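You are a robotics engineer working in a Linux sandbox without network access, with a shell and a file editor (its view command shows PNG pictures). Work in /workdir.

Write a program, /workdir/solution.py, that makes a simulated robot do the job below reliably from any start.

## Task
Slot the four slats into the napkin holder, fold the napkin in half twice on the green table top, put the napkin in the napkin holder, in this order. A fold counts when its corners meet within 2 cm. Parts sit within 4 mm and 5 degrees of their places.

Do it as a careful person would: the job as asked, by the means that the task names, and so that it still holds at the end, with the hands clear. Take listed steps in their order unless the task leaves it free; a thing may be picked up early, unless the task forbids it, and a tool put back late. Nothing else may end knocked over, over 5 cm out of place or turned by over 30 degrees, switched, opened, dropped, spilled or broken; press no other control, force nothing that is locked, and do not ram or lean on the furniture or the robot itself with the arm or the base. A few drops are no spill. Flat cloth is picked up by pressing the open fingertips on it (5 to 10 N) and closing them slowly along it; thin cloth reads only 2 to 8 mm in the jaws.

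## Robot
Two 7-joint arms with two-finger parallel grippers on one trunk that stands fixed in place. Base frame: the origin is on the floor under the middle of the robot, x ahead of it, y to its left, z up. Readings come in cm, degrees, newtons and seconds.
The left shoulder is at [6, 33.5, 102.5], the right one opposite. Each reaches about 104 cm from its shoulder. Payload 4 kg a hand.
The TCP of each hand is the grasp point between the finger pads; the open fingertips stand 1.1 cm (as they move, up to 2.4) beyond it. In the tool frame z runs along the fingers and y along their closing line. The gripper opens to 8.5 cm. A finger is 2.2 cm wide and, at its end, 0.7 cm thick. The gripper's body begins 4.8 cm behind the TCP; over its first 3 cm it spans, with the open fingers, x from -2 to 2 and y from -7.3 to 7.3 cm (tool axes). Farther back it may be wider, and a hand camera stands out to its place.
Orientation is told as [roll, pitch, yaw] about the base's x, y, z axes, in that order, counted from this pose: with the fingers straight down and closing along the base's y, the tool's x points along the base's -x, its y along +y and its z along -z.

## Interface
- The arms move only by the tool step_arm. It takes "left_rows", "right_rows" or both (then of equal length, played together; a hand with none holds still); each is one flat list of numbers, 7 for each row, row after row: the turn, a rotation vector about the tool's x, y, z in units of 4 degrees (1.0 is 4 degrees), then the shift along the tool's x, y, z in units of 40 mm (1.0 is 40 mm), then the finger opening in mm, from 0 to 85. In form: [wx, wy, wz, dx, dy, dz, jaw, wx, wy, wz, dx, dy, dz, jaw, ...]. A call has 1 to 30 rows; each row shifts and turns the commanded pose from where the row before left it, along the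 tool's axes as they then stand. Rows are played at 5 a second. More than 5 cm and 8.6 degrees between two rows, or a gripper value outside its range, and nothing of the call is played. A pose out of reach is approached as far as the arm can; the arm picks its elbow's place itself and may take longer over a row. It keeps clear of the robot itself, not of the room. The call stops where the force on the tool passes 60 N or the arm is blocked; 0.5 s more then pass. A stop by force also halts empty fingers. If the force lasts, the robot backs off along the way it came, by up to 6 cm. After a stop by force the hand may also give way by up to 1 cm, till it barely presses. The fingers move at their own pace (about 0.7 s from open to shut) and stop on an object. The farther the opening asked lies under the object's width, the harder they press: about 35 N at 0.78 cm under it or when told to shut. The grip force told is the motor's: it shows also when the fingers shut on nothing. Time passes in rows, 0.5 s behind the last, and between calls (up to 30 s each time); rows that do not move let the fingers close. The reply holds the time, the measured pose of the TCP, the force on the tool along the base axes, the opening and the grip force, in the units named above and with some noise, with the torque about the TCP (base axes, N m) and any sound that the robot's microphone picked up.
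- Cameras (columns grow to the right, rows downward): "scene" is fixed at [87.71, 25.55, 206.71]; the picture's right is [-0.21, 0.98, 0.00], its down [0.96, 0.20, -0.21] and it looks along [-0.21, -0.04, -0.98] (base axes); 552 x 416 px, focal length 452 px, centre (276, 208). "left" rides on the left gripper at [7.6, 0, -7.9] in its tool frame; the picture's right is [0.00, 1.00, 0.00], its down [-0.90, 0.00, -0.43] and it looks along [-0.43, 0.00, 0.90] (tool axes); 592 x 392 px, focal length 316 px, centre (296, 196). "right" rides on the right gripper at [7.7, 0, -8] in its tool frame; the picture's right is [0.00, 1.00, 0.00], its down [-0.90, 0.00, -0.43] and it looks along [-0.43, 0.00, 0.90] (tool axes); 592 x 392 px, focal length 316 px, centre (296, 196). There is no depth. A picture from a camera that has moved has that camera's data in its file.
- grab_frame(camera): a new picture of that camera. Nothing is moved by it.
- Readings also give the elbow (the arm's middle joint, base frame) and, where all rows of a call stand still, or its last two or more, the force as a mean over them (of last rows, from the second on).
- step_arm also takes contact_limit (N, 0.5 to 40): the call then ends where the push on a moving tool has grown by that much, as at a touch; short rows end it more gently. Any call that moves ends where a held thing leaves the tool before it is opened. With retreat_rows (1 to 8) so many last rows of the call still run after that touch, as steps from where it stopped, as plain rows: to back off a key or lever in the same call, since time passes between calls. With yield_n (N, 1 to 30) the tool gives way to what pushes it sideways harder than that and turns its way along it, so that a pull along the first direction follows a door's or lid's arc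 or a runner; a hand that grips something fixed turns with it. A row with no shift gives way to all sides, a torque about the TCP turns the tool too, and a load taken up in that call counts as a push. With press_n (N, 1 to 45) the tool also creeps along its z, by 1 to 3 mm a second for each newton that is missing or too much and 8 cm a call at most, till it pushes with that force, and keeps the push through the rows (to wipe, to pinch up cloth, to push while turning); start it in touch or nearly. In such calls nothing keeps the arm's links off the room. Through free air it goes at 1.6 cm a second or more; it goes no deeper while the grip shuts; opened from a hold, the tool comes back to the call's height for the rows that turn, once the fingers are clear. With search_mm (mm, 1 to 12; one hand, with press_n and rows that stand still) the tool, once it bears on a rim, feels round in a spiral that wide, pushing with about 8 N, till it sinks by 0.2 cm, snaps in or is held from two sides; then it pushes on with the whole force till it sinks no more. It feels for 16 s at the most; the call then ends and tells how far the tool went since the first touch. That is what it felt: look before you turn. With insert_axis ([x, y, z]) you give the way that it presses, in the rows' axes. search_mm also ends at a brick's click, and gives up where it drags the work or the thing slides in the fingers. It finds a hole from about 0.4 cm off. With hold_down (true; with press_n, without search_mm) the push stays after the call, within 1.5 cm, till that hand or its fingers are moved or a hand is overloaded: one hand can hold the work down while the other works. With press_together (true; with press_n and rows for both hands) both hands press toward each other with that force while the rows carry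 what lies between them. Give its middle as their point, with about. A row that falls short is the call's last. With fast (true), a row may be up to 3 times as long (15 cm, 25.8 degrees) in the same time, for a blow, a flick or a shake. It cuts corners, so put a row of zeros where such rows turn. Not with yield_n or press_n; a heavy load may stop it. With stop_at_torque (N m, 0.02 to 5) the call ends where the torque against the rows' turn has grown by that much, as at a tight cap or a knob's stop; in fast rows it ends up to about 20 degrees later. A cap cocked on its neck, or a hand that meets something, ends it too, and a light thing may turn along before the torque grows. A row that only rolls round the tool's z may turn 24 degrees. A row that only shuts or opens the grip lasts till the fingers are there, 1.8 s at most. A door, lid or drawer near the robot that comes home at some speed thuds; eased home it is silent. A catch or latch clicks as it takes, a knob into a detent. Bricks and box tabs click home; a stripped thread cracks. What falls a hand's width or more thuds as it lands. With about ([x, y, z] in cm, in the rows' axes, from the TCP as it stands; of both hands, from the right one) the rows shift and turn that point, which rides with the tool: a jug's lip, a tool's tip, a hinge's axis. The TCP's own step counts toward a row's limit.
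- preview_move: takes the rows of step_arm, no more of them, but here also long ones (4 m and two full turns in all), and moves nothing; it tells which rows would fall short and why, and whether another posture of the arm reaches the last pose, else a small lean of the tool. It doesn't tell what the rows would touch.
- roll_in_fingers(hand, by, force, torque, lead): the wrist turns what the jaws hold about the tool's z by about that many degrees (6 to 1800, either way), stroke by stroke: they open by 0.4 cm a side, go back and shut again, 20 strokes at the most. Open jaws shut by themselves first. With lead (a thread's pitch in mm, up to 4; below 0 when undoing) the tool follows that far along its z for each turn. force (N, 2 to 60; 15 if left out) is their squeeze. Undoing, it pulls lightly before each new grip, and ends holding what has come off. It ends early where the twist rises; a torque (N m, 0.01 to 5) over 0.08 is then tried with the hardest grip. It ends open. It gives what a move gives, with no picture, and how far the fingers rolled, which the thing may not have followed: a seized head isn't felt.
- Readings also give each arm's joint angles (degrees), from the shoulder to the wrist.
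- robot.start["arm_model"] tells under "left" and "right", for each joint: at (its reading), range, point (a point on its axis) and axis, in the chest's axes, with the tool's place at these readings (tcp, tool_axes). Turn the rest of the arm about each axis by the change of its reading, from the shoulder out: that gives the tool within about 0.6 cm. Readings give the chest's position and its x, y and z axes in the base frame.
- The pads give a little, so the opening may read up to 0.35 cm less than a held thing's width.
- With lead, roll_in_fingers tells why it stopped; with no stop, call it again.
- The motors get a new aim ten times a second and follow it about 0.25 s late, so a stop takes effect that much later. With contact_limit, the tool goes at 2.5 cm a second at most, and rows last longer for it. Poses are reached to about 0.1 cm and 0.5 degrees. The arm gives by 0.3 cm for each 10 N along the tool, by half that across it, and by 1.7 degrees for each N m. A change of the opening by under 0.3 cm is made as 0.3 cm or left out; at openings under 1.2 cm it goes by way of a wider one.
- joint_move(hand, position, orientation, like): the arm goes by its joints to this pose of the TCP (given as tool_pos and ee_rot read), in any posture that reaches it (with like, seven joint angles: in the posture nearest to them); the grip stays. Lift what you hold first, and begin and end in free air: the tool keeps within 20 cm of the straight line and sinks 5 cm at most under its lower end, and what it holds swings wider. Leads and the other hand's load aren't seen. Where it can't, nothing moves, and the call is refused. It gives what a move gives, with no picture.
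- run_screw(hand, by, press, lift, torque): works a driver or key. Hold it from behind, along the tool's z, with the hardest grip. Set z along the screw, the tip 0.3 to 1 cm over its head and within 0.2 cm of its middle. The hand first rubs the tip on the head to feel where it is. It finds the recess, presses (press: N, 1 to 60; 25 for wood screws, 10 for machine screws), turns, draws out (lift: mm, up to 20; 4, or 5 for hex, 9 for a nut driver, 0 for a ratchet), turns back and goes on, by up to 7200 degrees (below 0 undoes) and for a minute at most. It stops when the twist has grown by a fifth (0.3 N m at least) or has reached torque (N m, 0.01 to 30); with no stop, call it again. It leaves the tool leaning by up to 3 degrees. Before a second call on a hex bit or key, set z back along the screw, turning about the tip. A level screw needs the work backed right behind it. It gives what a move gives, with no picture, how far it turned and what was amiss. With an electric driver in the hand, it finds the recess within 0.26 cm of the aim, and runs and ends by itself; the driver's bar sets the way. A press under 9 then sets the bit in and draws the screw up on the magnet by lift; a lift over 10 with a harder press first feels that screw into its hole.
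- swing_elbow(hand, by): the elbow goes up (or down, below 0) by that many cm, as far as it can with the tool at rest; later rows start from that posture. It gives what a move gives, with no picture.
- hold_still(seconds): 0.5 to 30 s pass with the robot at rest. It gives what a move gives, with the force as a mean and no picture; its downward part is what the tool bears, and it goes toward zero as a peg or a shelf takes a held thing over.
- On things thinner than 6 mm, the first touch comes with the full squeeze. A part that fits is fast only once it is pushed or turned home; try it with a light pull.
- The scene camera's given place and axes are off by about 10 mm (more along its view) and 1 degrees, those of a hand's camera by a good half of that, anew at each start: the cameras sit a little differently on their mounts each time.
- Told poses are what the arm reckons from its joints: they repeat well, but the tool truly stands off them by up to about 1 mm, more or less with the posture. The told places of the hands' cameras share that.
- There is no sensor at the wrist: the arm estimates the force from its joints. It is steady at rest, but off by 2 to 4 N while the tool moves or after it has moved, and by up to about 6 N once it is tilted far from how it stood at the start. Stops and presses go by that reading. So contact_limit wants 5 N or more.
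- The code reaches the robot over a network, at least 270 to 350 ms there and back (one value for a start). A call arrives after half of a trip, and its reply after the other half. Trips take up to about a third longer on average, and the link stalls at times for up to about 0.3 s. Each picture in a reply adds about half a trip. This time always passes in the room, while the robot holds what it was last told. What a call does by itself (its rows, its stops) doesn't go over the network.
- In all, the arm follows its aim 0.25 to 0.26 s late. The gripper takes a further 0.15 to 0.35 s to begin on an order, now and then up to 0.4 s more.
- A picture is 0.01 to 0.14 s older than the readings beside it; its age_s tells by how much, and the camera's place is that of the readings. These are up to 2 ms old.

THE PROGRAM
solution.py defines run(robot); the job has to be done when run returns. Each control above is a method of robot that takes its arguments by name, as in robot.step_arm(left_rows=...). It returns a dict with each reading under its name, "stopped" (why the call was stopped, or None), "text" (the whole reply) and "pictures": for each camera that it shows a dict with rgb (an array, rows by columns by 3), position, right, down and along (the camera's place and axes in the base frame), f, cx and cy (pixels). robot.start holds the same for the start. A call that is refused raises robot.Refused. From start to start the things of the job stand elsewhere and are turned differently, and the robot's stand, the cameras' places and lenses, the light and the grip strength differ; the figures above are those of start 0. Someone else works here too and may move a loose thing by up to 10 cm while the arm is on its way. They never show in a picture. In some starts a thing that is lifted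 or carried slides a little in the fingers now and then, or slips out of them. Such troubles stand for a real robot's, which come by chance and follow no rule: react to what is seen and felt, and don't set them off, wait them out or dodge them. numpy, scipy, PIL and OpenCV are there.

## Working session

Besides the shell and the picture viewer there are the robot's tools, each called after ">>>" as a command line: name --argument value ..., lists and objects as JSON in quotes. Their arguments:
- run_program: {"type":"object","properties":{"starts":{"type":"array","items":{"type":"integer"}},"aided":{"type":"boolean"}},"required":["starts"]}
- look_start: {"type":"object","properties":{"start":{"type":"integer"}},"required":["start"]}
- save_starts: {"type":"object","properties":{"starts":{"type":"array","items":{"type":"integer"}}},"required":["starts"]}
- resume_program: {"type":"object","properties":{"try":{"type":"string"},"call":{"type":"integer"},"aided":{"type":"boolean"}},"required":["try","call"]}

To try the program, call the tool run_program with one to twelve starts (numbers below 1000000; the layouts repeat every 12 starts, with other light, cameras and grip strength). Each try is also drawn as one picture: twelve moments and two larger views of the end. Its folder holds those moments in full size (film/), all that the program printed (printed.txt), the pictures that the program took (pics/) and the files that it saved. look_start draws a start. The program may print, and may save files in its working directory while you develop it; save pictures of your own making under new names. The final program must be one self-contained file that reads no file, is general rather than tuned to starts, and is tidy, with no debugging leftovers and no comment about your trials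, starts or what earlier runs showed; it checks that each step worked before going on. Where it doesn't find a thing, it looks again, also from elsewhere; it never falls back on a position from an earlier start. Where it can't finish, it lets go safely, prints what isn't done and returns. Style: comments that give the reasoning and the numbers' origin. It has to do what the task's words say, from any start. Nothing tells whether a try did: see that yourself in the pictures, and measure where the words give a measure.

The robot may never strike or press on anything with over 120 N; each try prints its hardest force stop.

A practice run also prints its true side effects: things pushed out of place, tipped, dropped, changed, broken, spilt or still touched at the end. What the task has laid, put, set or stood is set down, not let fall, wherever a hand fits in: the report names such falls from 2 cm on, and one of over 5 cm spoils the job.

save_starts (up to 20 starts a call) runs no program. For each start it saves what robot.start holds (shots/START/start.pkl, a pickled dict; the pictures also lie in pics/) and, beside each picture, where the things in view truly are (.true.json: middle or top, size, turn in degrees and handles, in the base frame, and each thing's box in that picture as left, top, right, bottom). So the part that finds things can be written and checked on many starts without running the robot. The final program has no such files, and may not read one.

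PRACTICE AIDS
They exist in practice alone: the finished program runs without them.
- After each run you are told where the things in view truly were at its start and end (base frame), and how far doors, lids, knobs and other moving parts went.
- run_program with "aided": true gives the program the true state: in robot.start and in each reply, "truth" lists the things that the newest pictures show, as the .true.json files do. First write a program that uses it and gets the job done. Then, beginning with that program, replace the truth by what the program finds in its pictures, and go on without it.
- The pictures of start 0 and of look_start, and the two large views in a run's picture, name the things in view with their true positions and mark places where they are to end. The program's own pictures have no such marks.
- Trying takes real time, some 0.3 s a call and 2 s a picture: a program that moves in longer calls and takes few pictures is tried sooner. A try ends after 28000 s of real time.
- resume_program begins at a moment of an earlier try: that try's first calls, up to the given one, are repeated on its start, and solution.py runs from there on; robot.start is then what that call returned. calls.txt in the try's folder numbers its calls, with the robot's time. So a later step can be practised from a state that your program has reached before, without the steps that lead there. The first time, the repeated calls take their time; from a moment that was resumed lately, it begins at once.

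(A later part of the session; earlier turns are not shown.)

```bash
cd /workdir; ls runs/038_start24; cat runs/038_start24/printed.txt | head; grep -n -E '!!|> (handle|take|seat|stand|turn_up|shift|let_go|set_down|drag)|##' runs/038_start24/log.txt | cut -c1-300 | head -90
```

```text
calls.txt
film
film.png
log.txt
pics
printed.txt
rec.pkl
solution.py
61:  46  106.6 > handle [S[68.37, 50.7, 76.34] y-126.4 p0.1 r-0.0 s[0.47, 0.56, 0.72], S[62.8, 54.78, 76.41] y-126.3 p0.1 r-180.0 s[0.48, 0.26, 0.99], S[65.58, 52.73, 76.5] y-126.3 p0.6 r0.0 s[0.59, 0.17, 0.98], S[60.03, 56.81, 76.41] y-126.2 p-0.0 r-0.0 s[0.49, 0.34, 0.85]]
62:  46  106.6   > take left G[-0.1, 0.0, 2.05][0.0, 32.0, 0.0] S[60.03, 56.81, 76.41] y53.8 p0.0 r0.0 sNone 2.00
73:  53  122.3   > seat left G[-0.14, -0.0, 2.09][0.0, 31.9, 0.0] 0 -1
75:  54  123.2       mv 29 l[60.16,55.96,88.17][53,19,26] F[-3.7,-1.8,1.3] w0.0 j[-18,20,-22] ## stopped in row 1 (left hand): the held thing left the tool; the commanded pose is now the measured one
76:  55  125.1       !! Mishap the slat slipped out [handle:956, seat:1040, carry:1031, check_held:1016]
77:  55  125.1 > let_go
102:  71  160.6 > handle [S[61.08, 57.13, 76.18] y-124.4 p0.2 r90.0 s[0.55, 0.59, 0.64], S[65.61, 52.72, 76.45] y-126.5 p0.5 r0.0 s[0.53, 0.22, 0.98], S[68.34, 50.71, 76.37] y-126.5 p0.1 r-180.0 s[0.52, 0.56, 0.46], S[61.79, 55.79, 78.03] y-125.4 p-1.3 r72.2 s[0.49, 0.05, 0.39]]
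139:  97  215.1 > handle [S[59.71, 57.29, 76.2] y-124.3 p0.1 r90.0 s[0.55, 0.58, 0.68], S[63.61, 52.1, 76.56] y-126.1 p-0.7 r0.0 s[0.59, 0.22, 0.98], S[60.41, 55.93, 78.31] y-125.4 p-1.4 r90.0 s[0.48, 0.04, 0.41], S[67.03, 50.9, 76.37] y-126.3 p0.1 r180.0 s[0.53, 0.58, 0.58]]
176: 123  271.2 > handle [S[58.32, 57.4, 76.19] y-124.1 p0.1 r90.0 s[0.56, 0.59, 0.67], S[61.56, 51.36, 76.46] y-126.1 p-0.6 r0.0 s[0.63, 0.23, 0.99], S[65.7, 50.99, 76.37] y-126.2 p0.1 r0.0 s[0.51, 0.58, 0.76], S[59.0, 56.1, 78.14] y-125.3 p-1.3 r90.0 s[0.5, 0.02, 0.41]]
177: 123  271.2   > take left G[0.2, 0.0, 2.0][0.0, 30.0, 0.0] S[61.56, 51.36, 76.46] y-126.1 p-0.6 r0.0 sNone 2.00
189: 131  293.4   > seat left G[0.26, 0.0, 2.03][0.0, 29.9, 0.0] 0 -1
224: 153  338.5 > handle [S[58.33, 57.39, 76.21] y-124.2 p0.1 r90.0 s[0.55, 0.57, 0.65], S[65.71, 50.98, 76.42] y-126.3 p0.3 r0.0 s[0.52, 0.79, 0.87], S[59.02, 56.24, 77.89] y-125.8 p-0.6 r90.0 s[0.34, 0.41, 0.39]]
262: 180  396.0 > handle [S[57.45, 57.43, 76.87] y-120.4 p5.4 r90.0 s[0.47, 0.17, 0.33], S[63.63, 50.34, 76.4] y-126.0 p0.1 r-180.0 s[0.52, 0.69, 0.88]]
263: 180  396.0   > take left G[0.2, 0.0, 2.0][0.0, 30.0, 0.0] S[63.63, 50.34, 76.4] y54.0 p-0.1 r-0.0 sNone 2.00
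274: 187  412.6   > seat left G[0.28, -0.0, 1.97][0.0, 30.2, 0.0] 1 -1
282: 192  425.2     mv 19 l[63.61,-0.24,79.26][17,29,9] F[-1.1,-1.8,2.0] w0.88 j[-2,32,-59] contact_limit=9 ## stopped in row 19 (left hand): the force on the tool changed by as much as was asked; the commanded pose now lies on the row's line, as far along as the tool got
309: 209  455.0 > handle [S[57.46, 57.43, 76.99] y-120.4 p6.2 r90.0 s[0.47, 0.21, 0.29]]
311: 210  455.0   > turn_up left G[5.5, 2.01, 0.0][0.0, 0.0, -90.0] S[57.46, 57.43, 76.99] y-120.4 p6.2 r90.0 sNone 5.60 [S[82.98, -1.67, 75.98] y110.0 p0.0 r0.0 sNone, S[82.98, -1.67, 75.98] y-70.0 p-0.0 r-0.0 sNone, S[85.5, -9.16, 75.98] y110.0 p0.0 r0.0 sNone, S[85.5, -9.16, 75.98] y-70.0 p-0.0 r
312: 210  455.0     > take left G[5.5, 2.01, 0.0][0.0, 0.0, -90.0] S[57.46, 57.43, 76.99] y-120.4 p6.2 r90.0 sNone 5.60
318: 214  468.5         !! Mishap the slat is no longer where it was [handle:965, turn_up:1124, take:1009, close_on:989]
319: 214  468.5 > let_go
344: 230  507.0 > handle [S[57.42, 57.38, 77.01] y-120.6 p6.0 r90.0 s[0.47, 0.22, 0.32]]
346: 231  507.0   > turn_up left G[5.5, 2.01, 0.0][0.0, 0.0, -90.0] S[57.42, 57.38, 77.01] y-120.6 p6.0 r90.0 sNone 5.60 [S[82.98, -1.67, 75.98] y110.0 p0.0 r0.0 sNone, S[82.98, -1.67, 75.98] y-70.0 p-0.0 r-0.0 sNone, S[85.5, -9.16, 75.98] y110.0 p0.0 r0.0 sNone, S[85.5, -9.16, 75.98] y-70.0 p-0.0 r
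347: 231  507.0     > take left G[5.5, 2.01, 0.0][0.0, 0.0, -90.0] S[57.42, 57.38, 77.01] y-120.6 p6.0 r90.0 sNone 5.60
353: 235  520.8         !! Mishap the slat is no longer where it was [handle:965, turn_up:1124, take:1009, close_on:989]
354: 235  520.8 > let_go
379: 251  559.5 > handle [S[57.45, 57.41, 76.99] y-120.5 p6.1 r90.0 s[0.47, 0.22, 0.31]]
381: 252  559.5   > turn_up left G[5.5, 2.01, 0.0][0.0, 0.0, -90.0] S[57.45, 57.41, 76.99] y-120.5 p6.1 r90.0 sNone 5.60 [S[82.98, -1.67, 75.98] y110.0 p0.0 r0.0 sNone, S[82.98, -1.67, 75.98] y-70.0 p-0.0 r-0.0 sNone, S[85.5, -9.16, 75.98] y110.0 p0.0 r0.0 sNone, S[85.5, -9.16, 75.98] y-70.0 p-0.0 r
382: 252  559.5     > take left G[5.5, 2.01, 0.0][0.0, 0.0, -90.0] S[57.45, 57.41, 76.99] y-120.5 p6.1 r90.0 sNone 5.60
388: 256  573.4         !! Mishap the slat is no longer where it was [handle:965, turn_up:1124, take:1009, close_on:989]
389: 256  573.4 > let_go
414: 272  610.4 > handle [S[57.44, 57.41, 76.98] y-120.5 p6.1 r90.0 s[0.47, 0.23, 0.31]]
416: 273  610.4   > turn_up left G[5.5, 2.01, 0.0][0.0, 0.0, -90.0] S[57.44, 57.41, 76.98] y-120.5 p6.1 r90.0 sNone 5.60 [S[82.98, -1.67, 75.98] y110.0 p0.0 r0.0 sNone, S[82.98, -1.67, 75.98] y-70.0 p-0.0 r-0.0 sNone, S[85.5, -9.16, 75.98] y110.0 p0.0 r0.0 sNone, S[85.5, -9.16, 75.98] y-70.0 p-0.0 r
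417: 273  610.4     > take left G[5.5, 2.01, 0.0][0.0, 0.0, -90.0] S[57.44, 57.41, 76.98] y-120.5 p6.1 r90.0 sNone 5.60
423: 277  624.0         !! Mishap the slat is no longer where it was [handle:965, turn_up:1124, take:1009, close_on:989]
424: 277  624.0 > let_go
449: 293  661.0 > handle [S[57.0, 57.57, 76.17] y-123.8 p0.2 r90.0 s[0.55, 0.46, 0.72], S[57.56, 56.43, 78.04] y-124.9 p-0.9 r90.0 s[0.53, 0.42, 0.21]]
451: 294  661.0   > turn_up left G[5.5, 2.01, 0.0][0.0, 0.0, -90.0] S[57.56, 56.43, 78.04] y-124.9 p-0.9 r90.0 sNone 5.60 [S[82.98, -1.67, 75.98] y110.0 p0.0 r0.0 sNone, S[82.98, -1.67, 75.98] y-70.0 p-0.0 r-0.0 sNone, S[85.5, -9.16, 75.98] y110.0 p0.0 r0.0 sNone, S[85.5, -9.16, 75.98] y-70.0 p-0.0 
452: 294  661.0     > take left G[5.5, 2.01, 0.0][0.0, 0.0, -90.0] S[57.56, 56.43, 78.04] y-124.9 p-0.9 r90.0 sNone 5.60
461: 301  681.7         !! Mishap the slat is not in the fingers [handle:965, turn_up:1124, take:1009, close_on:996]
462: 301  681.7 > let_go
465: 303  683.2   > set_down left [S[82.98, -1.67, 75.98] y110.0 p0.0 r0.0 sNone, S[82.98, -1.67, 75.98] y-70.0 p-0.0 r-0.0 sNone, S[85.5, -9.16, 75.98] y110.0 p0.0 r0.0 sNone, S[85.5, -9.16, 75.98] y-70.0 p-0.0 r-0.0 sNone, S[85.5, -6.66, 75.98] y110.0 p0.0 r0.0 sNone, S[85.5, -6.66, 75.98] y-70.0 
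466: 303  683.2     > stand left G[0.28, -0.0, 1.97][0.0, 30.2, 0.0] S[80.47, 5.83, 75.98] y-70.0 p-0.0 r-0.0 sNone
470: 306  692.5       mv 7 l[80.63,5.54,79.05][-70,11,-28] F[0.2,0.0,3.6] w0.88 j[-8,58,64] contact_limit=8 ## stopped in row 7 (left hand): the force on the tool changed by as much as was asked; the commanded pose now lies on the row's line, as far along as the tool got
497: 324  734.6 > handle [S[79.21, 9.33, 75.82] y110.0 p0.4 r180.0 s[0.6, 0.58, 0.99]]
498: 324  734.6   > take left G[0.2, 0.0, 2.0][0.0, 30.0, 0.0] S[79.21, 9.33, 75.82] y-70.0 p-0.4 r0.0 sNone 2.00
509: 331  751.0   > seat left G[0.22, -0.0, 2.01][0.0, 29.7, 0.0] 2 1
544: 353  792.2 > handle [S[52.89, 59.95, 75.55] y-105.7 p6.4 r90.0 s[0.98, 0.74, 0.98]]
546: 354  792.2   > turn_up left G[5.5, 2.01, 0.0][0.0, 0.0, -90.0] S[52.89, 59.95, 75.55] y-105.7 p6.4 r90.0 sNone 5.60 [S[82.98, -1.67, 75.98] y110.0 p0.0 r0.0 sNone, S[82.98, -1.67, 75.98] y-70.0 p-0.0 r-0.0 sNone, S[85.5, -9.16, 75.98] y110.0 p0.0 r0.0 sNone, S[85.5, -9.16, 75.98] y-70.0 p-0.0 r
547: 354  792.2     > take left G[5.5, 2.01, 0.0][0.0, 0.0, -90.0] S[52.89, 59.95, 75.55] y-105.7 p6.4 r90.0 sNone 5.60
573: 373  843.1     > set_down right [S[82.98, -1.67, 75.98] y110.0 p0.0 r0.0 sNone, S[82.98, -1.67, 75.98] y-70.0 p-0.0 r-0.0 sNone, S[85.5, -9.16, 75.98] y110.0 p0.0 r0.0 sNone, S[85.5, -9.16, 75.98] y-70.0 p-0.0 r-0.0 sNone, S[85.5, -6.66, 75.98] y110.0 p0.0 r0.0 sNone, S[85.5, -6.66, 75.98] y-70
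574: 373  843.1       > stand right G[0.17, 0.0, 1.98][0.0, 29.9, 0.0] S[65.45, 10.79, 75.98] y10.0 p0.0 r0.0 sNone
606: 395  891.9 > handle [S[65.75, 10.98, 75.86] y-170.0 p0.1 r180.0 s[0.67, 0.62, 0.99]]
607: 395  891.9   > take right G[1.46, 0.0, 1.68][0.0, 18.0, 0.0] S[65.75, 10.98, 75.86] y10.0 p-0.1 r0.0 sNone 2.00
619: 403  913.8   > seat right G[1.4, 0.0, 1.64][0.0, 18.1, 0.0] 3 1
```

View /workdir/runs/038_start24/film.png

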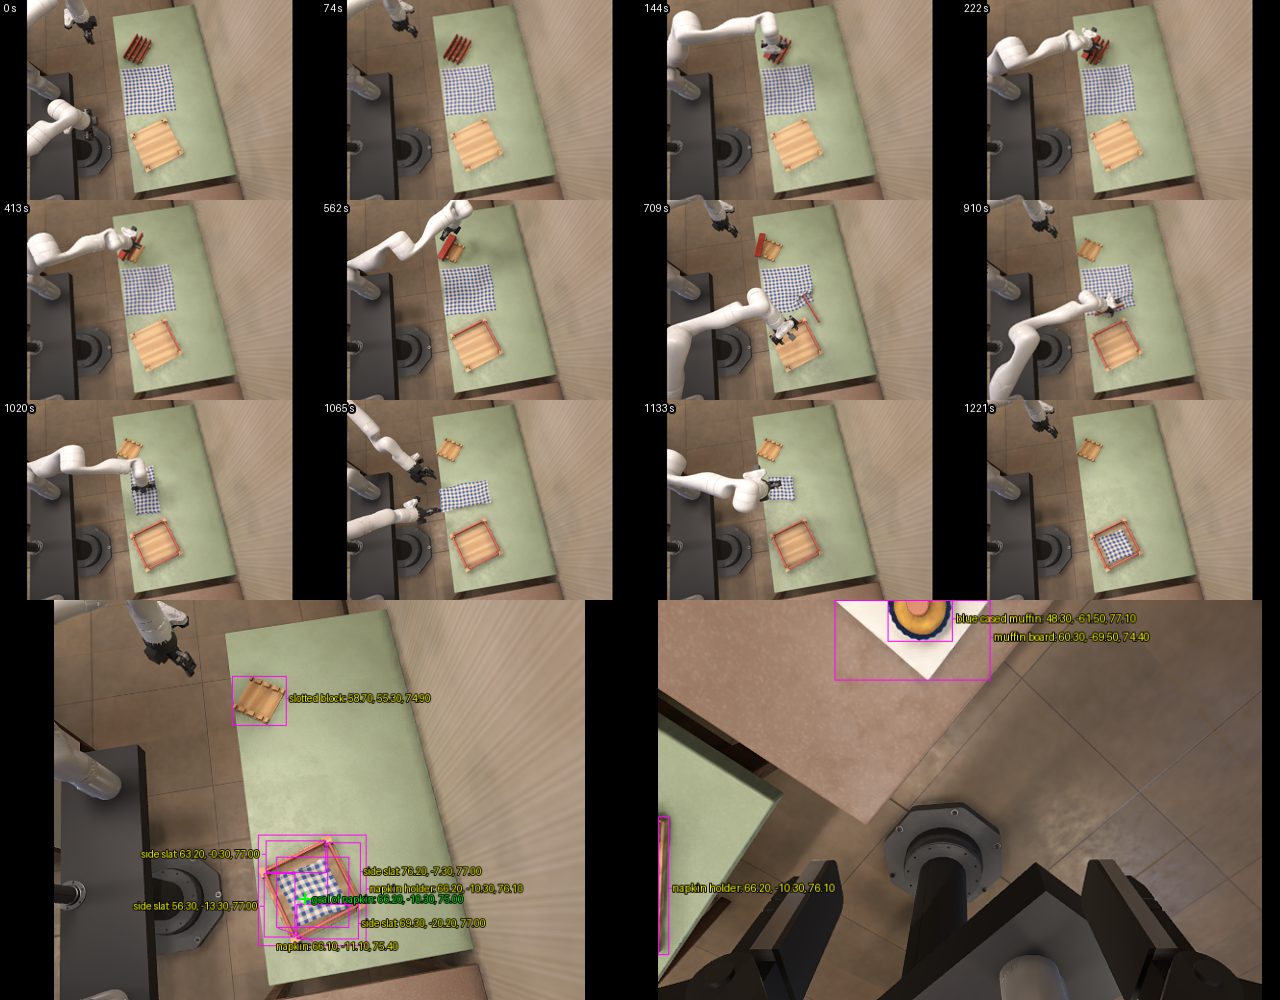

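```bash
cd /workdir; cat dev/lg.sh; sed -n 60,180p runs/038_start24/log.txt | cut -c1-330
```

```text
#!/bin/bash
# lg.sh RUN from to [width] [exclude]
awk -v a=$2 -v b=$3 '$1>=a && $1<=b' /workdir/runs/$1/log.txt | grep -v -E "${5:-pic |fit S.*s\[0.0\]}" | sed -E 's/ sNone//g; s/ +/ /g; s/## stopped in row ([0-9]+) \([a-z]+ hand\): the force on the tool changed.*/TOUCH\1/; s/ cpu0\..//' | cut -c1-${4:-170}
  46  106.6 < find_slats [S[68.37, 50.7, 76.34] y-126.4 p0.1 r-0.0 s[0.47, 0.56, 0.72], S[62.8, 54.78, 76.41] y-126.3 p0.1 r-180.0 s[0.48, 0.26, 0.99], S[65.58, 52.73, 76.5] y-126.3 p0.6 r0.0 s[0.59, 0.17, 0.98], S[60.03, 56.81, 76.41] y-126.2 p-0.0 r-0.0 s[0.49, 0.34, 0.85]] cpu1.2
  46  106.6 > handle [S[68.37, 50.7, 76.34] y-126.4 p0.1 r-0.0 s[0.47, 0.56, 0.72], S[62.8, 54.78, 76.41] y-126.3 p0.1 r-180.0 s[0.48, 0.26, 0.99], S[65.58, 52.73, 76.5] y-126.3 p0.6 r0.0 s[0.59, 0.17, 0.98], S[60.03, 56.81, 76.41] y-126.2 p-0.0 r-0.0 s[0.49, 0.34, 0.85]]
  46  106.6   > take left G[-0.1, 0.0, 2.05][0.0, 32.0, 0.0] S[60.03, 56.81, 76.41] y53.8 p0.0 r0.0 sNone 2.00
  46  106.6     > close_on left G[-0.1, 0.0, 2.05][0.0, 32.0, 0.0] S[60.03, 56.81, 76.41] y53.8 p0.0 r0.0 sNone 2.00 [0.40, 0.20, 0.15, 1, 1, 1]
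  47  112.2       mv 13 l[60.0,56.84,85.07][54,19,26] F[-0.6,-0.1,-0.8] w6.52 j[-20,16,-22]
  49  113.7       pic left na[66.6,-10.3,76.1]-163.0/0 si[60.0,56.8,76.6]-126.0/0 si[62.8,54.8,76.6]-126.0/0 si[65.5,52.7,76.6]-126.0/0 si[68.3,50.7,76.6]-126.0/0 N[[50.9,42.4,74.1],[50.0,10.2,74.1],[82.2,8.5,74.1],[83.2,40.8,74.1]] top74.1 sl[64.2,53.8,74.9]-126.0/0
  49  113.7       fit S[60.03, 56.72, 76.43] y53.7 p-0.0 r0.1 s[0.94] d [-0.08, -0.05, 0.02]
  50  116.0       mv 4 l[59.95,56.7,82.17][54,19,26] F[-0.3,-0.3,-1.6] w1.96 j[-22,11,-22]
  51  118.3       mv 5 l[59.92,56.58,78.49][54,19,26] F[-1.4,-2.4,0.5] w1.96 j[-23,6,-22] contact_limit=9
  52  120.4       mv 3 l[60.0,56.56,78.52][54,19,26] F[-1.3,-2.2,1.2] w0.88 j[-23,6,-22]
  52  120.4     < close_on G[-0.14, -0.0, 2.09][0.0, 31.9, 0.0] cpu0.1
  53  122.3     mv 5 l[59.97,56.51,88.1][54,19,26] F[-1.5,-0.9,0.6] w0.92 j[-19,20,-22]
  53  122.3   < take G[-0.14, -0.0, 2.09][0.0, 31.9, 0.0] cpu0.1
  53  122.3   > seat left G[-0.14, -0.0, 2.09][0.0, 31.9, 0.0] 0 -1
  53  122.3     > carry left G[-0.14, -0.0, 2.09][0.0, 31.9, 0.0] S[76.45, -7.39, 85.98] y-73.1 p-0.0 r-0.0 sNone
  54  123.2       mv 29 l[60.16,55.96,88.17][53,19,26] F[-3.7,-1.8,1.3] w0.0 j[-18,20,-22] ## stopped in row 1 (left hand): the held thing left the tool; the commanded pose is now the measured one
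  55  125.1       !! Mishap the slat slipped out [handle:956, seat:1040, carry:1031, check_held:1016]
  55  125.1 > let_go
  56  127.3   mv 6 l[39.0,55.44,99.56][50,0,0] F[-0.4,-2.5,-0.1] w8.52 j[-12,68,-3]
  56  127.3 > inspect_holder None
  57  131.7   mv 14 r[64.27,-7.78,100.47][-54,15,-21] F[-0.1,0.1,-0.9] w8.52 j[-16,84,-70]
  59  133.2   pic right na[66.6,-10.3,76.1]-163.0/0 si[61.0,57.1,76.2]-124.0/90 si[62.8,54.8,76.6]-126.0/0 si[65.6,52.7,76.6]-126.0/0 si[68.3,50.7,76.6]-126.0/0 N[[50.9,42.4,74.1],[50.0,10.2,74.1],[82.2,8.5,74.1],[83.2,40.8,74.1]] top74.1 sl[64.2,53.7,74.9]-126.0/0
  59  133.2   fit H[66.45, -10.41, 74.98] y16.81 s[0.94] d [0.01, 0.01, 0.0]
  59  133.2   fit S[76.46, -7.38, 76.98] y106.8 p0.0 r0.0 s[0.0] d [0.0, 0.0, 0.0]
  59  133.2   fit S[63.43, -0.4, 76.98] y-163.2 p0.0 r0.0 s[0.0] d [0.0, 0.0, 0.0]
  59  133.2   fit S[56.45, -13.43, 76.98] y-73.2 p0.0 r0.0 s[0.0] d [0.0, 0.0, 0.0]
  59  133.2   fit S[69.48, -20.41, 76.98] y16.8 p0.0 r0.0 s[0.0] d [0.0, 0.0, 0.0]
  59  133.2   fit H[66.45, -10.41, 74.98] y16.81 s[0.94] d [0.0, -0.0, 0.0]
  59  133.2 < inspect_holder view cpu0.1
  60  133.2 pic scene na[66.6,-10.3,76.1]-163.0/0 si[61.0,57.1,76.2]-124.0/90 si[62.8,54.8,76.6]-126.0/0 si[65.6,52.7,76.6]-126.0/0 si[68.3,50.7,76.6]-126.0/0 N[[50.9,42.4,74.1],[50.0,10.2,74.1],[82.2,8.5,74.1],[83.2,40.8,74.1]] top74.1 sl[64.2,53.7,74.9]-126.0/0
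  60  133.2 > loose_spots [view, view]
  60  133.2 < loose_spots [[64.12, 54.02, 75.98]] cpu0.0
  61  138.9 mv 14 r[38.88,-55.25,99.43][-50,0,0] F[-0.3,0.2,-0.7] w8.52 j[-18,69,4]
  62  144.3 mv 21 l[63.6,44.11,94.31][-100,-1,12] F[-2.0,0.2,0.9] w8.52 j[9,73,103]
  64  145.7 pic left na[66.6,-10.3,76.1]-163.0/0 si[61.0,57.1,76.2]-124.0/90 si[62.8,54.8,76.6]-126.0/0 si[65.6,52.7,76.6]-126.0/0 si[68.3,50.7,76.6]-126.0/0 N[[50.9,42.4,74.1],[50.0,10.2,74.1],[82.2,8.5,74.1],[83.2,40.8,74.1]] top74.1 sl[64.2,53.7,74.9]-126.0/0
  65  153.2 mv 30 l[58.04,59.69,94.38][117,7,-8] F[-0.5,-1.6,-0.1] w8.52 j[-42,81,-62]
  66  154.7 mv 3 l[57.41,61.21,94.28][139,7,-10] F[0.4,-1.0,1.7] w8.52 j[-45,84,-80]
  68  156.1 pic left na[66.6,-10.3,76.1]-163.0/0 si[61.0,57.1,76.2]-124.0/90 si[62.8,54.8,76.6]-126.0/0 si[65.6,52.7,76.6]-126.0/0 si[68.3,50.7,76.6]-126.0/0 N[[50.9,42.4,74.1],[50.0,10.2,74.1],[82.2,8.5,74.1],[83.2,40.8,74.1]] top74.1 sl[64.2,53.7,74.9]-126.0/0
  69  159.2 mv 7 l[66.09,51.14,96.51][125,-15,21] F[-2.0,-0.3,1.0] w8.52 j[-25,105,-100]
  71  160.6 pic left na[66.6,-10.3,76.1]-163.0/0 si[61.0,57.1,76.2]-124.0/90 si[62.8,54.8,76.6]-126.0/0 si[65.6,52.7,76.6]-126.0/0 si[68.3,50.7,76.6]-126.0/0 N[[50.9,42.4,74.1],[50.0,10.2,74.1],[82.2,8.5,74.1],[83.2,40.8,74.1]] top74.1 sl[64.2,53.7,74.9]-126.0/0
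  71  160.6 > find_slats [view, view, view] [64.12, 54.02, 75.98] 73.98 []
  71  160.6 < find_slats [S[61.08, 57.13, 76.18] y-124.4 p0.2 r90.0 s[0.55, 0.59, 0.64], S[65.61, 52.72, 76.45] y-126.5 p0.5 r0.0 s[0.53, 0.22, 0.98], S[68.34, 50.71, 76.37] y-126.5 p0.1 r-180.0 s[0.52, 0.56, 0.46], S[61.79, 55.79, 78.03] y-125.4 p-1.3 r72.2 s[0.49, 0.05, 0.39]] cpu1.6
  71  160.6 > handle [S[61.08, 57.13, 76.18] y-124.4 p0.2 r90.0 s[0.55, 0.59, 0.64], S[65.61, 52.72, 76.45] y-126.5 p0.5 r0.0 s[0.53, 0.22, 0.98], S[68.34, 50.71, 76.37] y-126.5 p0.1 r-180.0 s[0.52, 0.56, 0.46], S[61.79, 55.79, 78.03] y-125.4 p-1.3 r72.2 s[0.49, 0.05, 0.39]]
  71  160.6   > close_on left G[0.2, 0.0, 2.0][0.0, 30.0, 0.0] S[65.61, 52.72, 76.45] y53.5 p-0.5 r-0.0 sNone 2.00 [0.10, 0.10, 0.05, 0, 0, 0.50]
  72  166.4     mv 13 l[65.76,52.95,84.94][53,18,24] F[-0.1,-3.2,0.9] w6.52 j[-18,26,-30]
  74  167.9     pic left na[66.6,-10.3,76.1]-163.0/0 si[61.0,57.1,76.2]-124.0/90 si[62.8,54.8,76.6]-126.0/0 si[65.6,52.7,76.6]-126.0/0 si[68.3,50.7,76.6]-126.0/0 N[[50.9,42.4,74.1],[50.0,10.2,74.1],[82.2,8.5,74.1],[83.2,40.8,74.1]] top74.1 sl[64.2,53.7,74.9]-126.0/0
  74  167.9     fit S[65.56, 52.71, 76.45] y53.5 p-0.5 r-0.0 s[0.9] d [-0.04, 0.03, -0.0]
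  75  170.2     mv 4 l[65.69,52.91,82.11][53,18,24] F[-1.7,-1.9,0.4] w2.04 j[-19,23,-30]
  76  172.6     mv 5 l[65.71,52.89,78.46][53,18,24] F[-2.0,-0.4,1.3] w2.04 j[-20,18,-30] contact_limit=9
  77  174.5     mv 3 l[65.7,52.9,78.44][53,18,24] F[-1.9,-0.4,1.2] w0.88 j[-20,18,-30]
  77  174.5   < close_on G[0.22, 0.0, 2.0][0.0, 30.0, 0.0] cpu0.1
  78  176.4   mv 5 l[63.64,52.17,78.42][53,18,24] F[-1.3,-0.8,-1.0] w0.88 j[-20,15,-30] contact_limit=20
  79  178.5   mv 3 l[63.65,52.27,78.41][54,17,24] F[-2.5,-1.8,-0.7] w2.4 j[-20,16,-30]
  80  179.8   mv 2 l[63.67,52.22,82.44][54,17,24] F[-2.0,-0.3,0.1] w2.4 j[-19,21,-30]
  81  181.3   mv 3 l[63.64,52.21,88.4][54,18,24] F[-0.8,-1.1,2.0] w6.0 j[-16,28,-31]
  81  181.3 > inspect_holder None
  82  183.8   mv 7 l[39.09,55.53,99.62][50,0,0] F[-1.2,-1.3,0.3] w8.52 j[-12,68,-2]
  83  187.6   mv 14 r[64.21,-7.57,100.41][-54,15,-21] F[-1.7,0.3,-0.4] w8.52 j[-16,84,-71]
  85  189.0   pic right na[66.6,-10.3,76.1]-163.0/0 si[59.7,57.3,76.2]-124.0/90 si[61.4,55.0,76.6]-126.0/0 si[63.5,52.1,76.6]-126.0/0 si[67.0,50.9,76.6]-126.0/0 N[[50.9,42.4,74.1],[50.0,10.2,74.1],[82.2,8.5,74.1],[83.2,40.8,74.1]] top74.1 sl[62.8,53.9,74.9]-126.0/0
  85  189.0   fit H[66.45, -10.43, 74.98] y16.82 s[0.95] d [-0.01, -0.02, 0.0]
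  85  189.0   fit S[76.45, -7.4, 76.98] y106.8 p0.0 r0.0 s[0.0] d [0.0, 0.0, 0.0]
  85  189.0   fit S[63.42, -0.42, 76.98] y-163.2 p0.0 r0.0 s[0.0] d [0.0, 0.0, 0.0]
  85  189.0   fit S[56.44, -13.45, 76.98] y-73.2 p0.0 r0.0 s[0.0] d [0.0, 0.0, 0.0]
  85  189.0   fit S[69.47, -20.43, 76.98] y16.8 p0.0 r0.0 s[0.0] d [0.0, 0.0, 0.0]
  85  189.0   fit H[66.45, -10.43, 74.98] y16.82 s[0.95] d [0.0, -0.0, 0.0]
  85  189.0 < inspect_holder view cpu0.2
  86  189.0 pic scene na[66.6,-10.3,76.1]-163.0/0 si[59.7,57.3,76.2]-124.0/90 si[61.4,55.0,76.6]-126.0/0 si[63.5,52.1,76.6]-126.0/0 si[67.0,50.9,76.6]-126.0/0 N[[50.9,42.4,74.1],[50.0,10.2,74.1],[82.2,8.5,74.1],[83.2,40.8,74.1]] top74.1 sl[62.8,53.9,74.9]-126.0/0
  86  189.0 > loose_spots [view, view]
  86  189.0 < loose_spots [[62.34, 53.62, 75.98]] cpu0.0
  87  193.9 mv 14 r[39.03,-55.58,99.65][-50,0,0] F[-0.7,0.5,0.2] w8.52 j[-18,70,5]
  88  199.0 mv 21 l[61.73,43.78,94.23][-100,-1,13] F[-1.4,1.4,1.2] w8.48 j[11,71,101]
  90  200.4 pic left na[66.6,-10.3,76.1]-163.0/0 si[59.7,57.3,76.2]-124.0/90 si[61.4,55.0,76.6]-126.0/0 si[63.5,52.1,76.6]-126.0/0 si[67.0,50.9,76.6]-126.0/0 N[[50.9,42.4,74.1],[50.0,10.2,74.1],[82.2,8.5,74.1],[83.2,40.8,74.1]] top74.1 sl[62.8,53.9,74.9]-126.0/0
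  91  207.9 mv 30 l[56.13,59.36,94.3][117,7,-8] F[-0.2,-1.0,-0.4] w8.52 j[-42,79,-59]
  92  209.4 mv 3 l[55.63,60.92,94.31][139,7,-11] F[0.1,0.0,-0.9] w8.52 j[-45,83,-78]
  94  210.8 pic left na[66.6,-10.3,76.1]-163.0/0 si[59.7,57.3,76.2]-124.0/90 si[61.4,55.0,76.6]-126.0/0 si[63.5,52.1,76.6]-126.0/0 si[67.0,50.9,76.6]-126.0/0 N[[50.9,42.4,74.1],[50.0,10.2,74.1],[82.2,8.5,74.1],[83.2,40.8,74.1]] top74.1 sl[62.8,53.9,74.9]-126.0/0
  95  213.7 mv 7 l[64.27,50.82,96.47][125,-15,21] F[-2.5,-1.8,2.8] w8.48 j[-23,99,-98]
  97  215.1 pic left na[66.6,-10.3,76.1]-163.0/0 si[59.7,57.3,76.2]-124.0/90 si[61.4,55.0,76.6]-126.0/0 si[63.5,52.1,76.6]-126.0/0 si[67.0,50.9,76.6]-126.0/0 N[[50.9,42.4,74.1],[50.0,10.2,74.1],[82.2,8.5,74.1],[83.2,40.8,74.1]] top74.1 sl[62.8,53.9,74.9]-126.0/0
  97  215.1 > find_slats [view, view, view] [62.34, 53.62, 75.98] 73.98 []
  97  215.1 < find_slats [S[59.71, 57.29, 76.2] y-124.3 p0.1 r90.0 s[0.55, 0.58, 0.68], S[63.61, 52.1, 76.56] y-126.1 p-0.7 r0.0 s[0.59, 0.22, 0.98], S[60.41, 55.93, 78.31] y-125.4 p-1.4 r90.0 s[0.48, 0.04, 0.41], S[67.03, 50.9, 76.37] y-126.3 p0.1 r180.0 s[0.53, 0.58, 0.58]] cpu1.6
  97  215.1 > handle [S[59.71, 57.29, 76.2] y-124.3 p0.1 r90.0 s[0.55, 0.58, 0.68], S[63.61, 52.1, 76.56] y-126.1 p-0.7 r0.0 s[0.59, 0.22, 0.98], S[60.41, 55.93, 78.31] y-125.4 p-1.4 r90.0 s[0.48, 0.04, 0.41], S[67.03, 50.9, 76.37] y-126.3 p0.1 r180.0 s[0.53, 0.58, 0.58]]
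  97  215.1   > close_on left G[0.2, 0.0, 2.0][0.0, 30.0, 0.0] S[63.61, 52.1, 76.56] y53.9 p0.7 r-0.0 sNone 2.00 [0.10, 0.10, 0.05, 0, 0, 0.50]
  98  221.0     mv 13 l[63.64,52.17,85.13][54,18,25] F[-1.3,-1.1,1.2] w6.52 j[-15,22,-33]
 100  222.4     pic left na[66.6,-10.3,76.1]-163.0/0 si[59.7,57.3,76.2]-124.0/90 si[61.4,55.0,76.6]-126.0/0 si[63.5,52.1,76.6]-126.0/0 si[67.0,50.9,76.6]-126.0/0 N[[50.9,42.4,74.1],[50.0,10.2,74.1],[82.2,8.5,74.1],[83.2,40.8,74.1]] top74.1 sl[62.8,53.9,74.9]-126.0/0
 100  222.4     fit S[63.59, 52.12, 76.56] y53.9 p0.7 r-0.0 s[0.88] d [-0.0, 0.02, 0.0]
 101  225.2     mv 4 l[63.69,52.22,82.22][54,18,25] F[-1.3,-0.9,1.8] w2.0 j[-16,20,-33]
 102  227.6     mv 5 l[63.68,52.31,78.53][54,18,25] F[-2.6,-3.1,2.0] w2.0 j[-18,14,-33] contact_limit=9
 103  229.7     mv 3 l[63.67,52.29,78.53][54,18,25] F[-2.5,-3.3,2.0] w0.88 j[-18,14,-33]
 103  229.7   < close_on G[0.21, 0.0, 1.97][0.0, 30.0, 0.0] cpu0.1
 104  231.5   mv 5 l[61.7,51.55,78.54][54,18,25] F[-0.9,-0.6,2.2] w0.88 j[-18,12,-33] contact_limit=20
 105  233.8   mv 3 l[61.7,51.56,78.53][54,18,25] F[-1.3,-0.4,2.1] w2.36 j[-18,12,-33]
 106  235.1   mv 2 l[61.62,51.52,82.5][54,18,25] F[0.2,0.8,-1.1] w2.36 j[-16,17,-33]
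 107  236.7   mv 3 l[61.62,51.52,88.53][54,18,25] F[-2.9,-0.2,0.4] w6.08 j[-14,25,-33]
 107  236.7 > inspect_holder None
 108  239.0   mv 7 l[38.91,55.42,99.41][50,0,0] F[-2.7,-1.1,-0.6] w8.52 j[-12,67,-2]
 109  243.4   mv 14 r[64.34,-7.75,100.41][-54,15,-21] F[-0.2,1.0,-1.2] w8.52 j[-17,84,-71]
 111  244.7   pic right na[66.6,-10.3,76.1]-163.0/0 si[58.3,57.4,76.2]-124.0/90 si[60.0,55.1,76.6]-126.0/0 si[61.5,51.3,76.6]-126.0/0 si[65.6,51.0,76.6]-126.0/0 N[[50.9,42.4,74.1],[50.0,10.2,74.1],[82.2,8.5,74.1],[83.2,40.8,74.1]] top74.1 sl[61.5,54.0,74.9]-126.0/0
 111  244.7   fit H[66.44, -10.4, 74.98] y16.83 s[0.94] d [0.0, 0.02, 0.0]
 111  244.7   fit S[76.45, -7.38, 76.98] y106.8 p0.0 r0.0 s[0.0] d [0.0, 0.0, 0.0]
 111  244.7   fit S[63.42, -0.4, 76.98] y-163.2 p0.0 r0.0 s[0.0] d [0.0, 0.0, 0.0]
 111  244.7   fit S[56.44, -13.43, 76.98] y-73.2 p0.0 r0.0 s[0.0] d [0.0, 0.0, 0.0]
 111  244.7   fit S[69.47, -20.41, 76.98] y16.8 p0.0 r0.0 s[0.0] d [0.0, 0.0, 0.0]
 111  244.7   fit H[66.44, -10.4, 74.98] y16.83 s[0.94] d [-0.0, 0.0, 0.0]
 111  244.7 < inspect_holder view cpu0.2
 112  244.7 pic scene na[66.6,-10.3,76.1]-163.0/0 si[58.3,57.4,76.2]-124.0/90 si[60.0,55.1,76.6]-126.0/0 si[61.5,51.3,76.6]-126.0/0 si[65.6,51.0,76.6]-126.0/0 N[[50.9,42.4,74.1],[50.0,10.2,74.1],[82.2,8.5,74.1],[83.2,40.8,74.1]] top74.1 sl[61.5,54.0,74.9]-126.0/0
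 112  244.7 > loose_spots [view, view]
 112  244.7 < loose_spots [[60.72, 53.44, 75.98]] cpu0.0
 113  249.9 mv 14 r[39.02,-55.52,99.37][-50,0,0] F[-0.3,1.4,-0.6] w8.52 j[-19,69,5]
 114  254.9 mv 21 l[60.21,43.51,94.28][-99,-1,13] F[-2.1,0.0,-0.9] w8.52 j[11,69,100]
 116  256.4 pic left na[66.6,-10.3,76.1]-163.0/0 si[58.3,57.4,76.2]-124.0/90 si[60.0,55.1,76.6]-126.0/0 si[61.5,51.3,76.6]-126.0/0 si[65.6,51.0,76.6]-126.0/0 N[[50.9,42.4,74.1],[50.0,10.2,74.1],[82.2,8.5,74.1],[83.2,40.8,74.1]] top74.1 sl[61.5,54.0,74.9]-126.0/0
 117  264.0 mv 30 l[54.57,59.1,94.2][117,7,-9] F[0.7,-1.9,-0.6] w8.52 j[-40,78,-58]
 118  265.5 mv 3 l[54.0,60.62,94.27][139,7,-11] F[-1.5,-0.4,-0.1] w8.52 j[-45,82,-76]
 120  266.9 pic left na[66.6,-10.3,76.1]-163.0/0 si[58.3,57.4,76.2]-124.0/90 si[60.0,55.1,76.6]-126.0/0 si[61.5,51.3,76.6]-126.0/0 si[65.6,51.0,76.6]-126.0/0 N[[50.9,42.4,74.1],[50.0,10.2,74.1],[82.2,8.5,74.1],[83.2,40.8,74.1]] top74.1 sl[61.5,54.0,74.9]-126.0/0
 121  269.7 mv 5 l[63.42,51.18,96.55][140,-19,17] F[-2.1,0.1,0.3] w8.52 j[-27,110,-113]
 123  271.2 pic left na[66.6,-10.3,76.1]-163.0/0 si[58.3,57.4,76.2]-124.0/90 si[60.0,55.1,76.6]-126.0/0 si[61.5,51.3,76.6]-126.0/0 si[65.6,51.0,76.6]-126.0/0 N[[50.9,42.4,74.1],[50.0,10.2,74.1],[82.2,8.5,74.1],[83.2,40.8,74.1]] top74.1 sl[61.5,54.0,74.9]-126.0/0
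 123  271.2 > find_slats [view, view, view] [60.72, 53.44, 75.98] 73.98 []
 123  271.2 < find_slats [S[58.32, 57.4, 76.19] y-124.1 p0.1 r90.0 s[0.56, 0.59, 0.67], S[61.56, 51.36, 76.46] y-126.1 p-0.6 r0.0 s[0.63, 0.23, 0.99], S[65.7, 50.99, 76.37] y-126.2 p0.1 r0.0 s[0.51, 0.58, 0.76], S[59.0, 56.1, 78.14] y-125.3 p-1.3 r90.0 s[0.5, 0.02, 0.41]] cpu1.6
 123  271.2 > handle [S[58.32, 57.4, 76.19] y-124.1 p0.1 r90.0 s[0.56, 0.59, 0.67], S[61.56, 51.36, 76.46] y-126.1 p-0.6 r0.0 s[0.63, 0.23, 0.99], S[65.7, 50.99, 76.37] y-126.2 p0.1 r0.0 s[0.51, 0.58, 0.76], S[59.0, 56.1, 78.14] y-125.3 p-1.3 r90.0 s[0.5, 0.02, 0.41]]
 123  271.2   > take left G[0.2, 0.0, 2.0][0.0, 30.0, 0.0] S[61.56, 51.36, 76.46] y-126.1 p-0.6 r0.0 sNone 2.00
 123  271.2     > close_on left G[0.2, 0.0, 2.0][0.0, 30.0, 0.0] S[61.56, 51.36, 76.46] y-126.1 p-0.6 r0.0 sNone 2.00 [0.40, 0.20, 0.15, 1, 1, 1]
 124  280.5       mv 30 l[61.81,51.13,87.56][-65,-18,-15] F[-1.2,-0.3,-0.4] w6.52 j[-21,108,90]
 125  283.3       mv 9 l[61.37,51.2,84.9][-126,-17,-24] F[-0.2,-0.1,0.4] w6.52 j[-18,109,150]
```

```bash
cd /workdir; cat dev/cs.py dev/pk.py; ls runs/038_start24/pics | head -80 | tr '\n' ' '
```

```text
"""cloth summary: cs.py runglob"""
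import sys,glob,re,json,itertools,numpy as np
for d in sorted(glob.glob(f'/workdir/runs/{sys.argv[1]}')):
    print('==',d.split('/')[-1]); N=None; want=False; last=None
    for l in open(d+'/log.txt'):
        n=l.split()[0] if l.strip() else ''
        m=re.search(r'N(\[\[.*?\]\]) top([\d.]+)',l)
        if m: N=np.array(json.loads(m[1])); top=m[2]
        if re.search(r'!!|Error|variant|##(?!.*changed by)',l): print(' ',re.sub(r' +',' ',l.strip() if '##' not in l else n+' '+l[l.index('##'):].strip())[:170])
        if re.search(r'> (fold|slide|put_away)',l): want=re.search(r'> (\w+)',l)[1]
        if ' corner ' in l:
            e=re.findall(r'\[[^\]]*\]',l); h=l.split()[3]; low=N[N[:,2]<76.5]
            if len(e)>1:
                c=np.array(json.loads(e[1])); near=low[np.linalg.norm(low[:,:2]-c[:2],axis=1)<5]
                print('   ',n,h,'seen-exp',(c-json.loads(e[0]))[:2].round(1),'true-seen',(near-c)[:,:2].round(1).tolist())
            else: print('   ',n,h,'NOT SEEN')
        if want and ('< survey' in l or '< inspect_holder' in l and want=='put_away'):
            P=[(i,j) for i,j in itertools.combinations(range(4),2) if np.linalg.norm(N[i]-N[j])<7]
            s=re.search(r's\[.*f[\d.]+',l)
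            if len(P)==6: g='max %.1f '%max(np.linalg.norm(N[i]-N[j]) for i,j in P)+str((N-N[N[:,2].argmin()]).round(1).tolist()).replace(' ','')
            else: g=' '.join(str((N[i]-N[j])[:2].round(1).tolist()).replace(' ','') for i,j in P)
            if want!='slide' or P or float(top)>74.5: print('  ',n,want,g,'top',top,s[0] if s else '')
            want=False
"""pk.py run:call[:x0,y0,x1,y1] ... -> z.png (pictures by call number), -cN columns, -wN width"""
import sys,glob,re,cv2,numpy as np
cols,W=3,480; ims=[]
for a in sys.argv[1:]:
    if a.startswith('-c'): cols=int(a[2:]); continue
    if a.startswith('-w'): W=int(a[2:]); continue
    p=a.split(':'); d=glob.glob('/workdir/runs/'+p[0].replace('/','_start'))[0]
    fs=[f for f in sorted(glob.glob(d+'/pics/*.png'),key=lambda f:int(f.split('/')[-1].split('_')[0])) if not f.split('/')[-1].startswith('000')]
    calls=[int(l.split()[0]) for l in open(d+'/log.txt') if re.search(r'^ *\d+ +[\d.]+ +pic ',l)]
    for c in p[1].split(','):
        im=cv2.imread(fs[calls.index(int(c))])
        if len(p)>2: x0,y0,x1,y1=map(int,p[2].split(',')); im=im[y0:y1,x0:x1]
        im=cv2.resize(im,(W,W*2//3),interpolation=cv2.INTER_CUBIC if im.shape[1]<W else cv2.INTER_AREA); cv2.putText(im,f'{p[0]}:{c}',(3,12),0,.4,(255,255,255)); ims.append(im)
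while len(ims)%cols: ims.append(ims[0]*0)
cv2.imwrite('/workdir/z.png',np.clip(np.vstack([np.hstack(ims[i:i+cols]) for i in range(0,len(ims),cols)])*1.15,0,255).astype(np.uint8))
000_left.json 000_left.png 000_right.json 000_right.png 000_scene.json 000_scene.png 004_scene.json 004_scene.png 008_right.json 008_right.png 012_right.json 012_right.png 016_right.json 016_right.png 020_right.json 020_right.png 027_left.json 027_left.png 031_left.json 031_left.png 035_left.json 035_left.png 039_left.json 039_left.png 042_scene.json 042_scene.png 046_right.json 046_right.png 047_scene.json 047_scene.png 052_left.json 052_left.png 057_left.json 057_left.png 061_left.json 061_left.png 065_left.json 065_left.png 078_right.json 078_right.png 079_scene.json 079_scene.png 084_left.json 084_left.png 089_left.json 089_left.png 092_left.json 092_left.png 096_left.json 096_left.png 109_right.json 109_right.png 110_scene.json 110_scene.png 115_left.json 115_left.png 119_left.json 119_left.png 123_left.json 123_left.png 127_left.json 127_left.png 139_right.json 139_right.png 140_scene.json 140_scene.png 144_left.json 144_left.png 149_left.json 149_left.png 152_left.json 152_left.png 157_left.json 157_left.png 165_left.json 165_left.png 174_left.json 174_left.png 175_scene.json 175_scene.png 
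```

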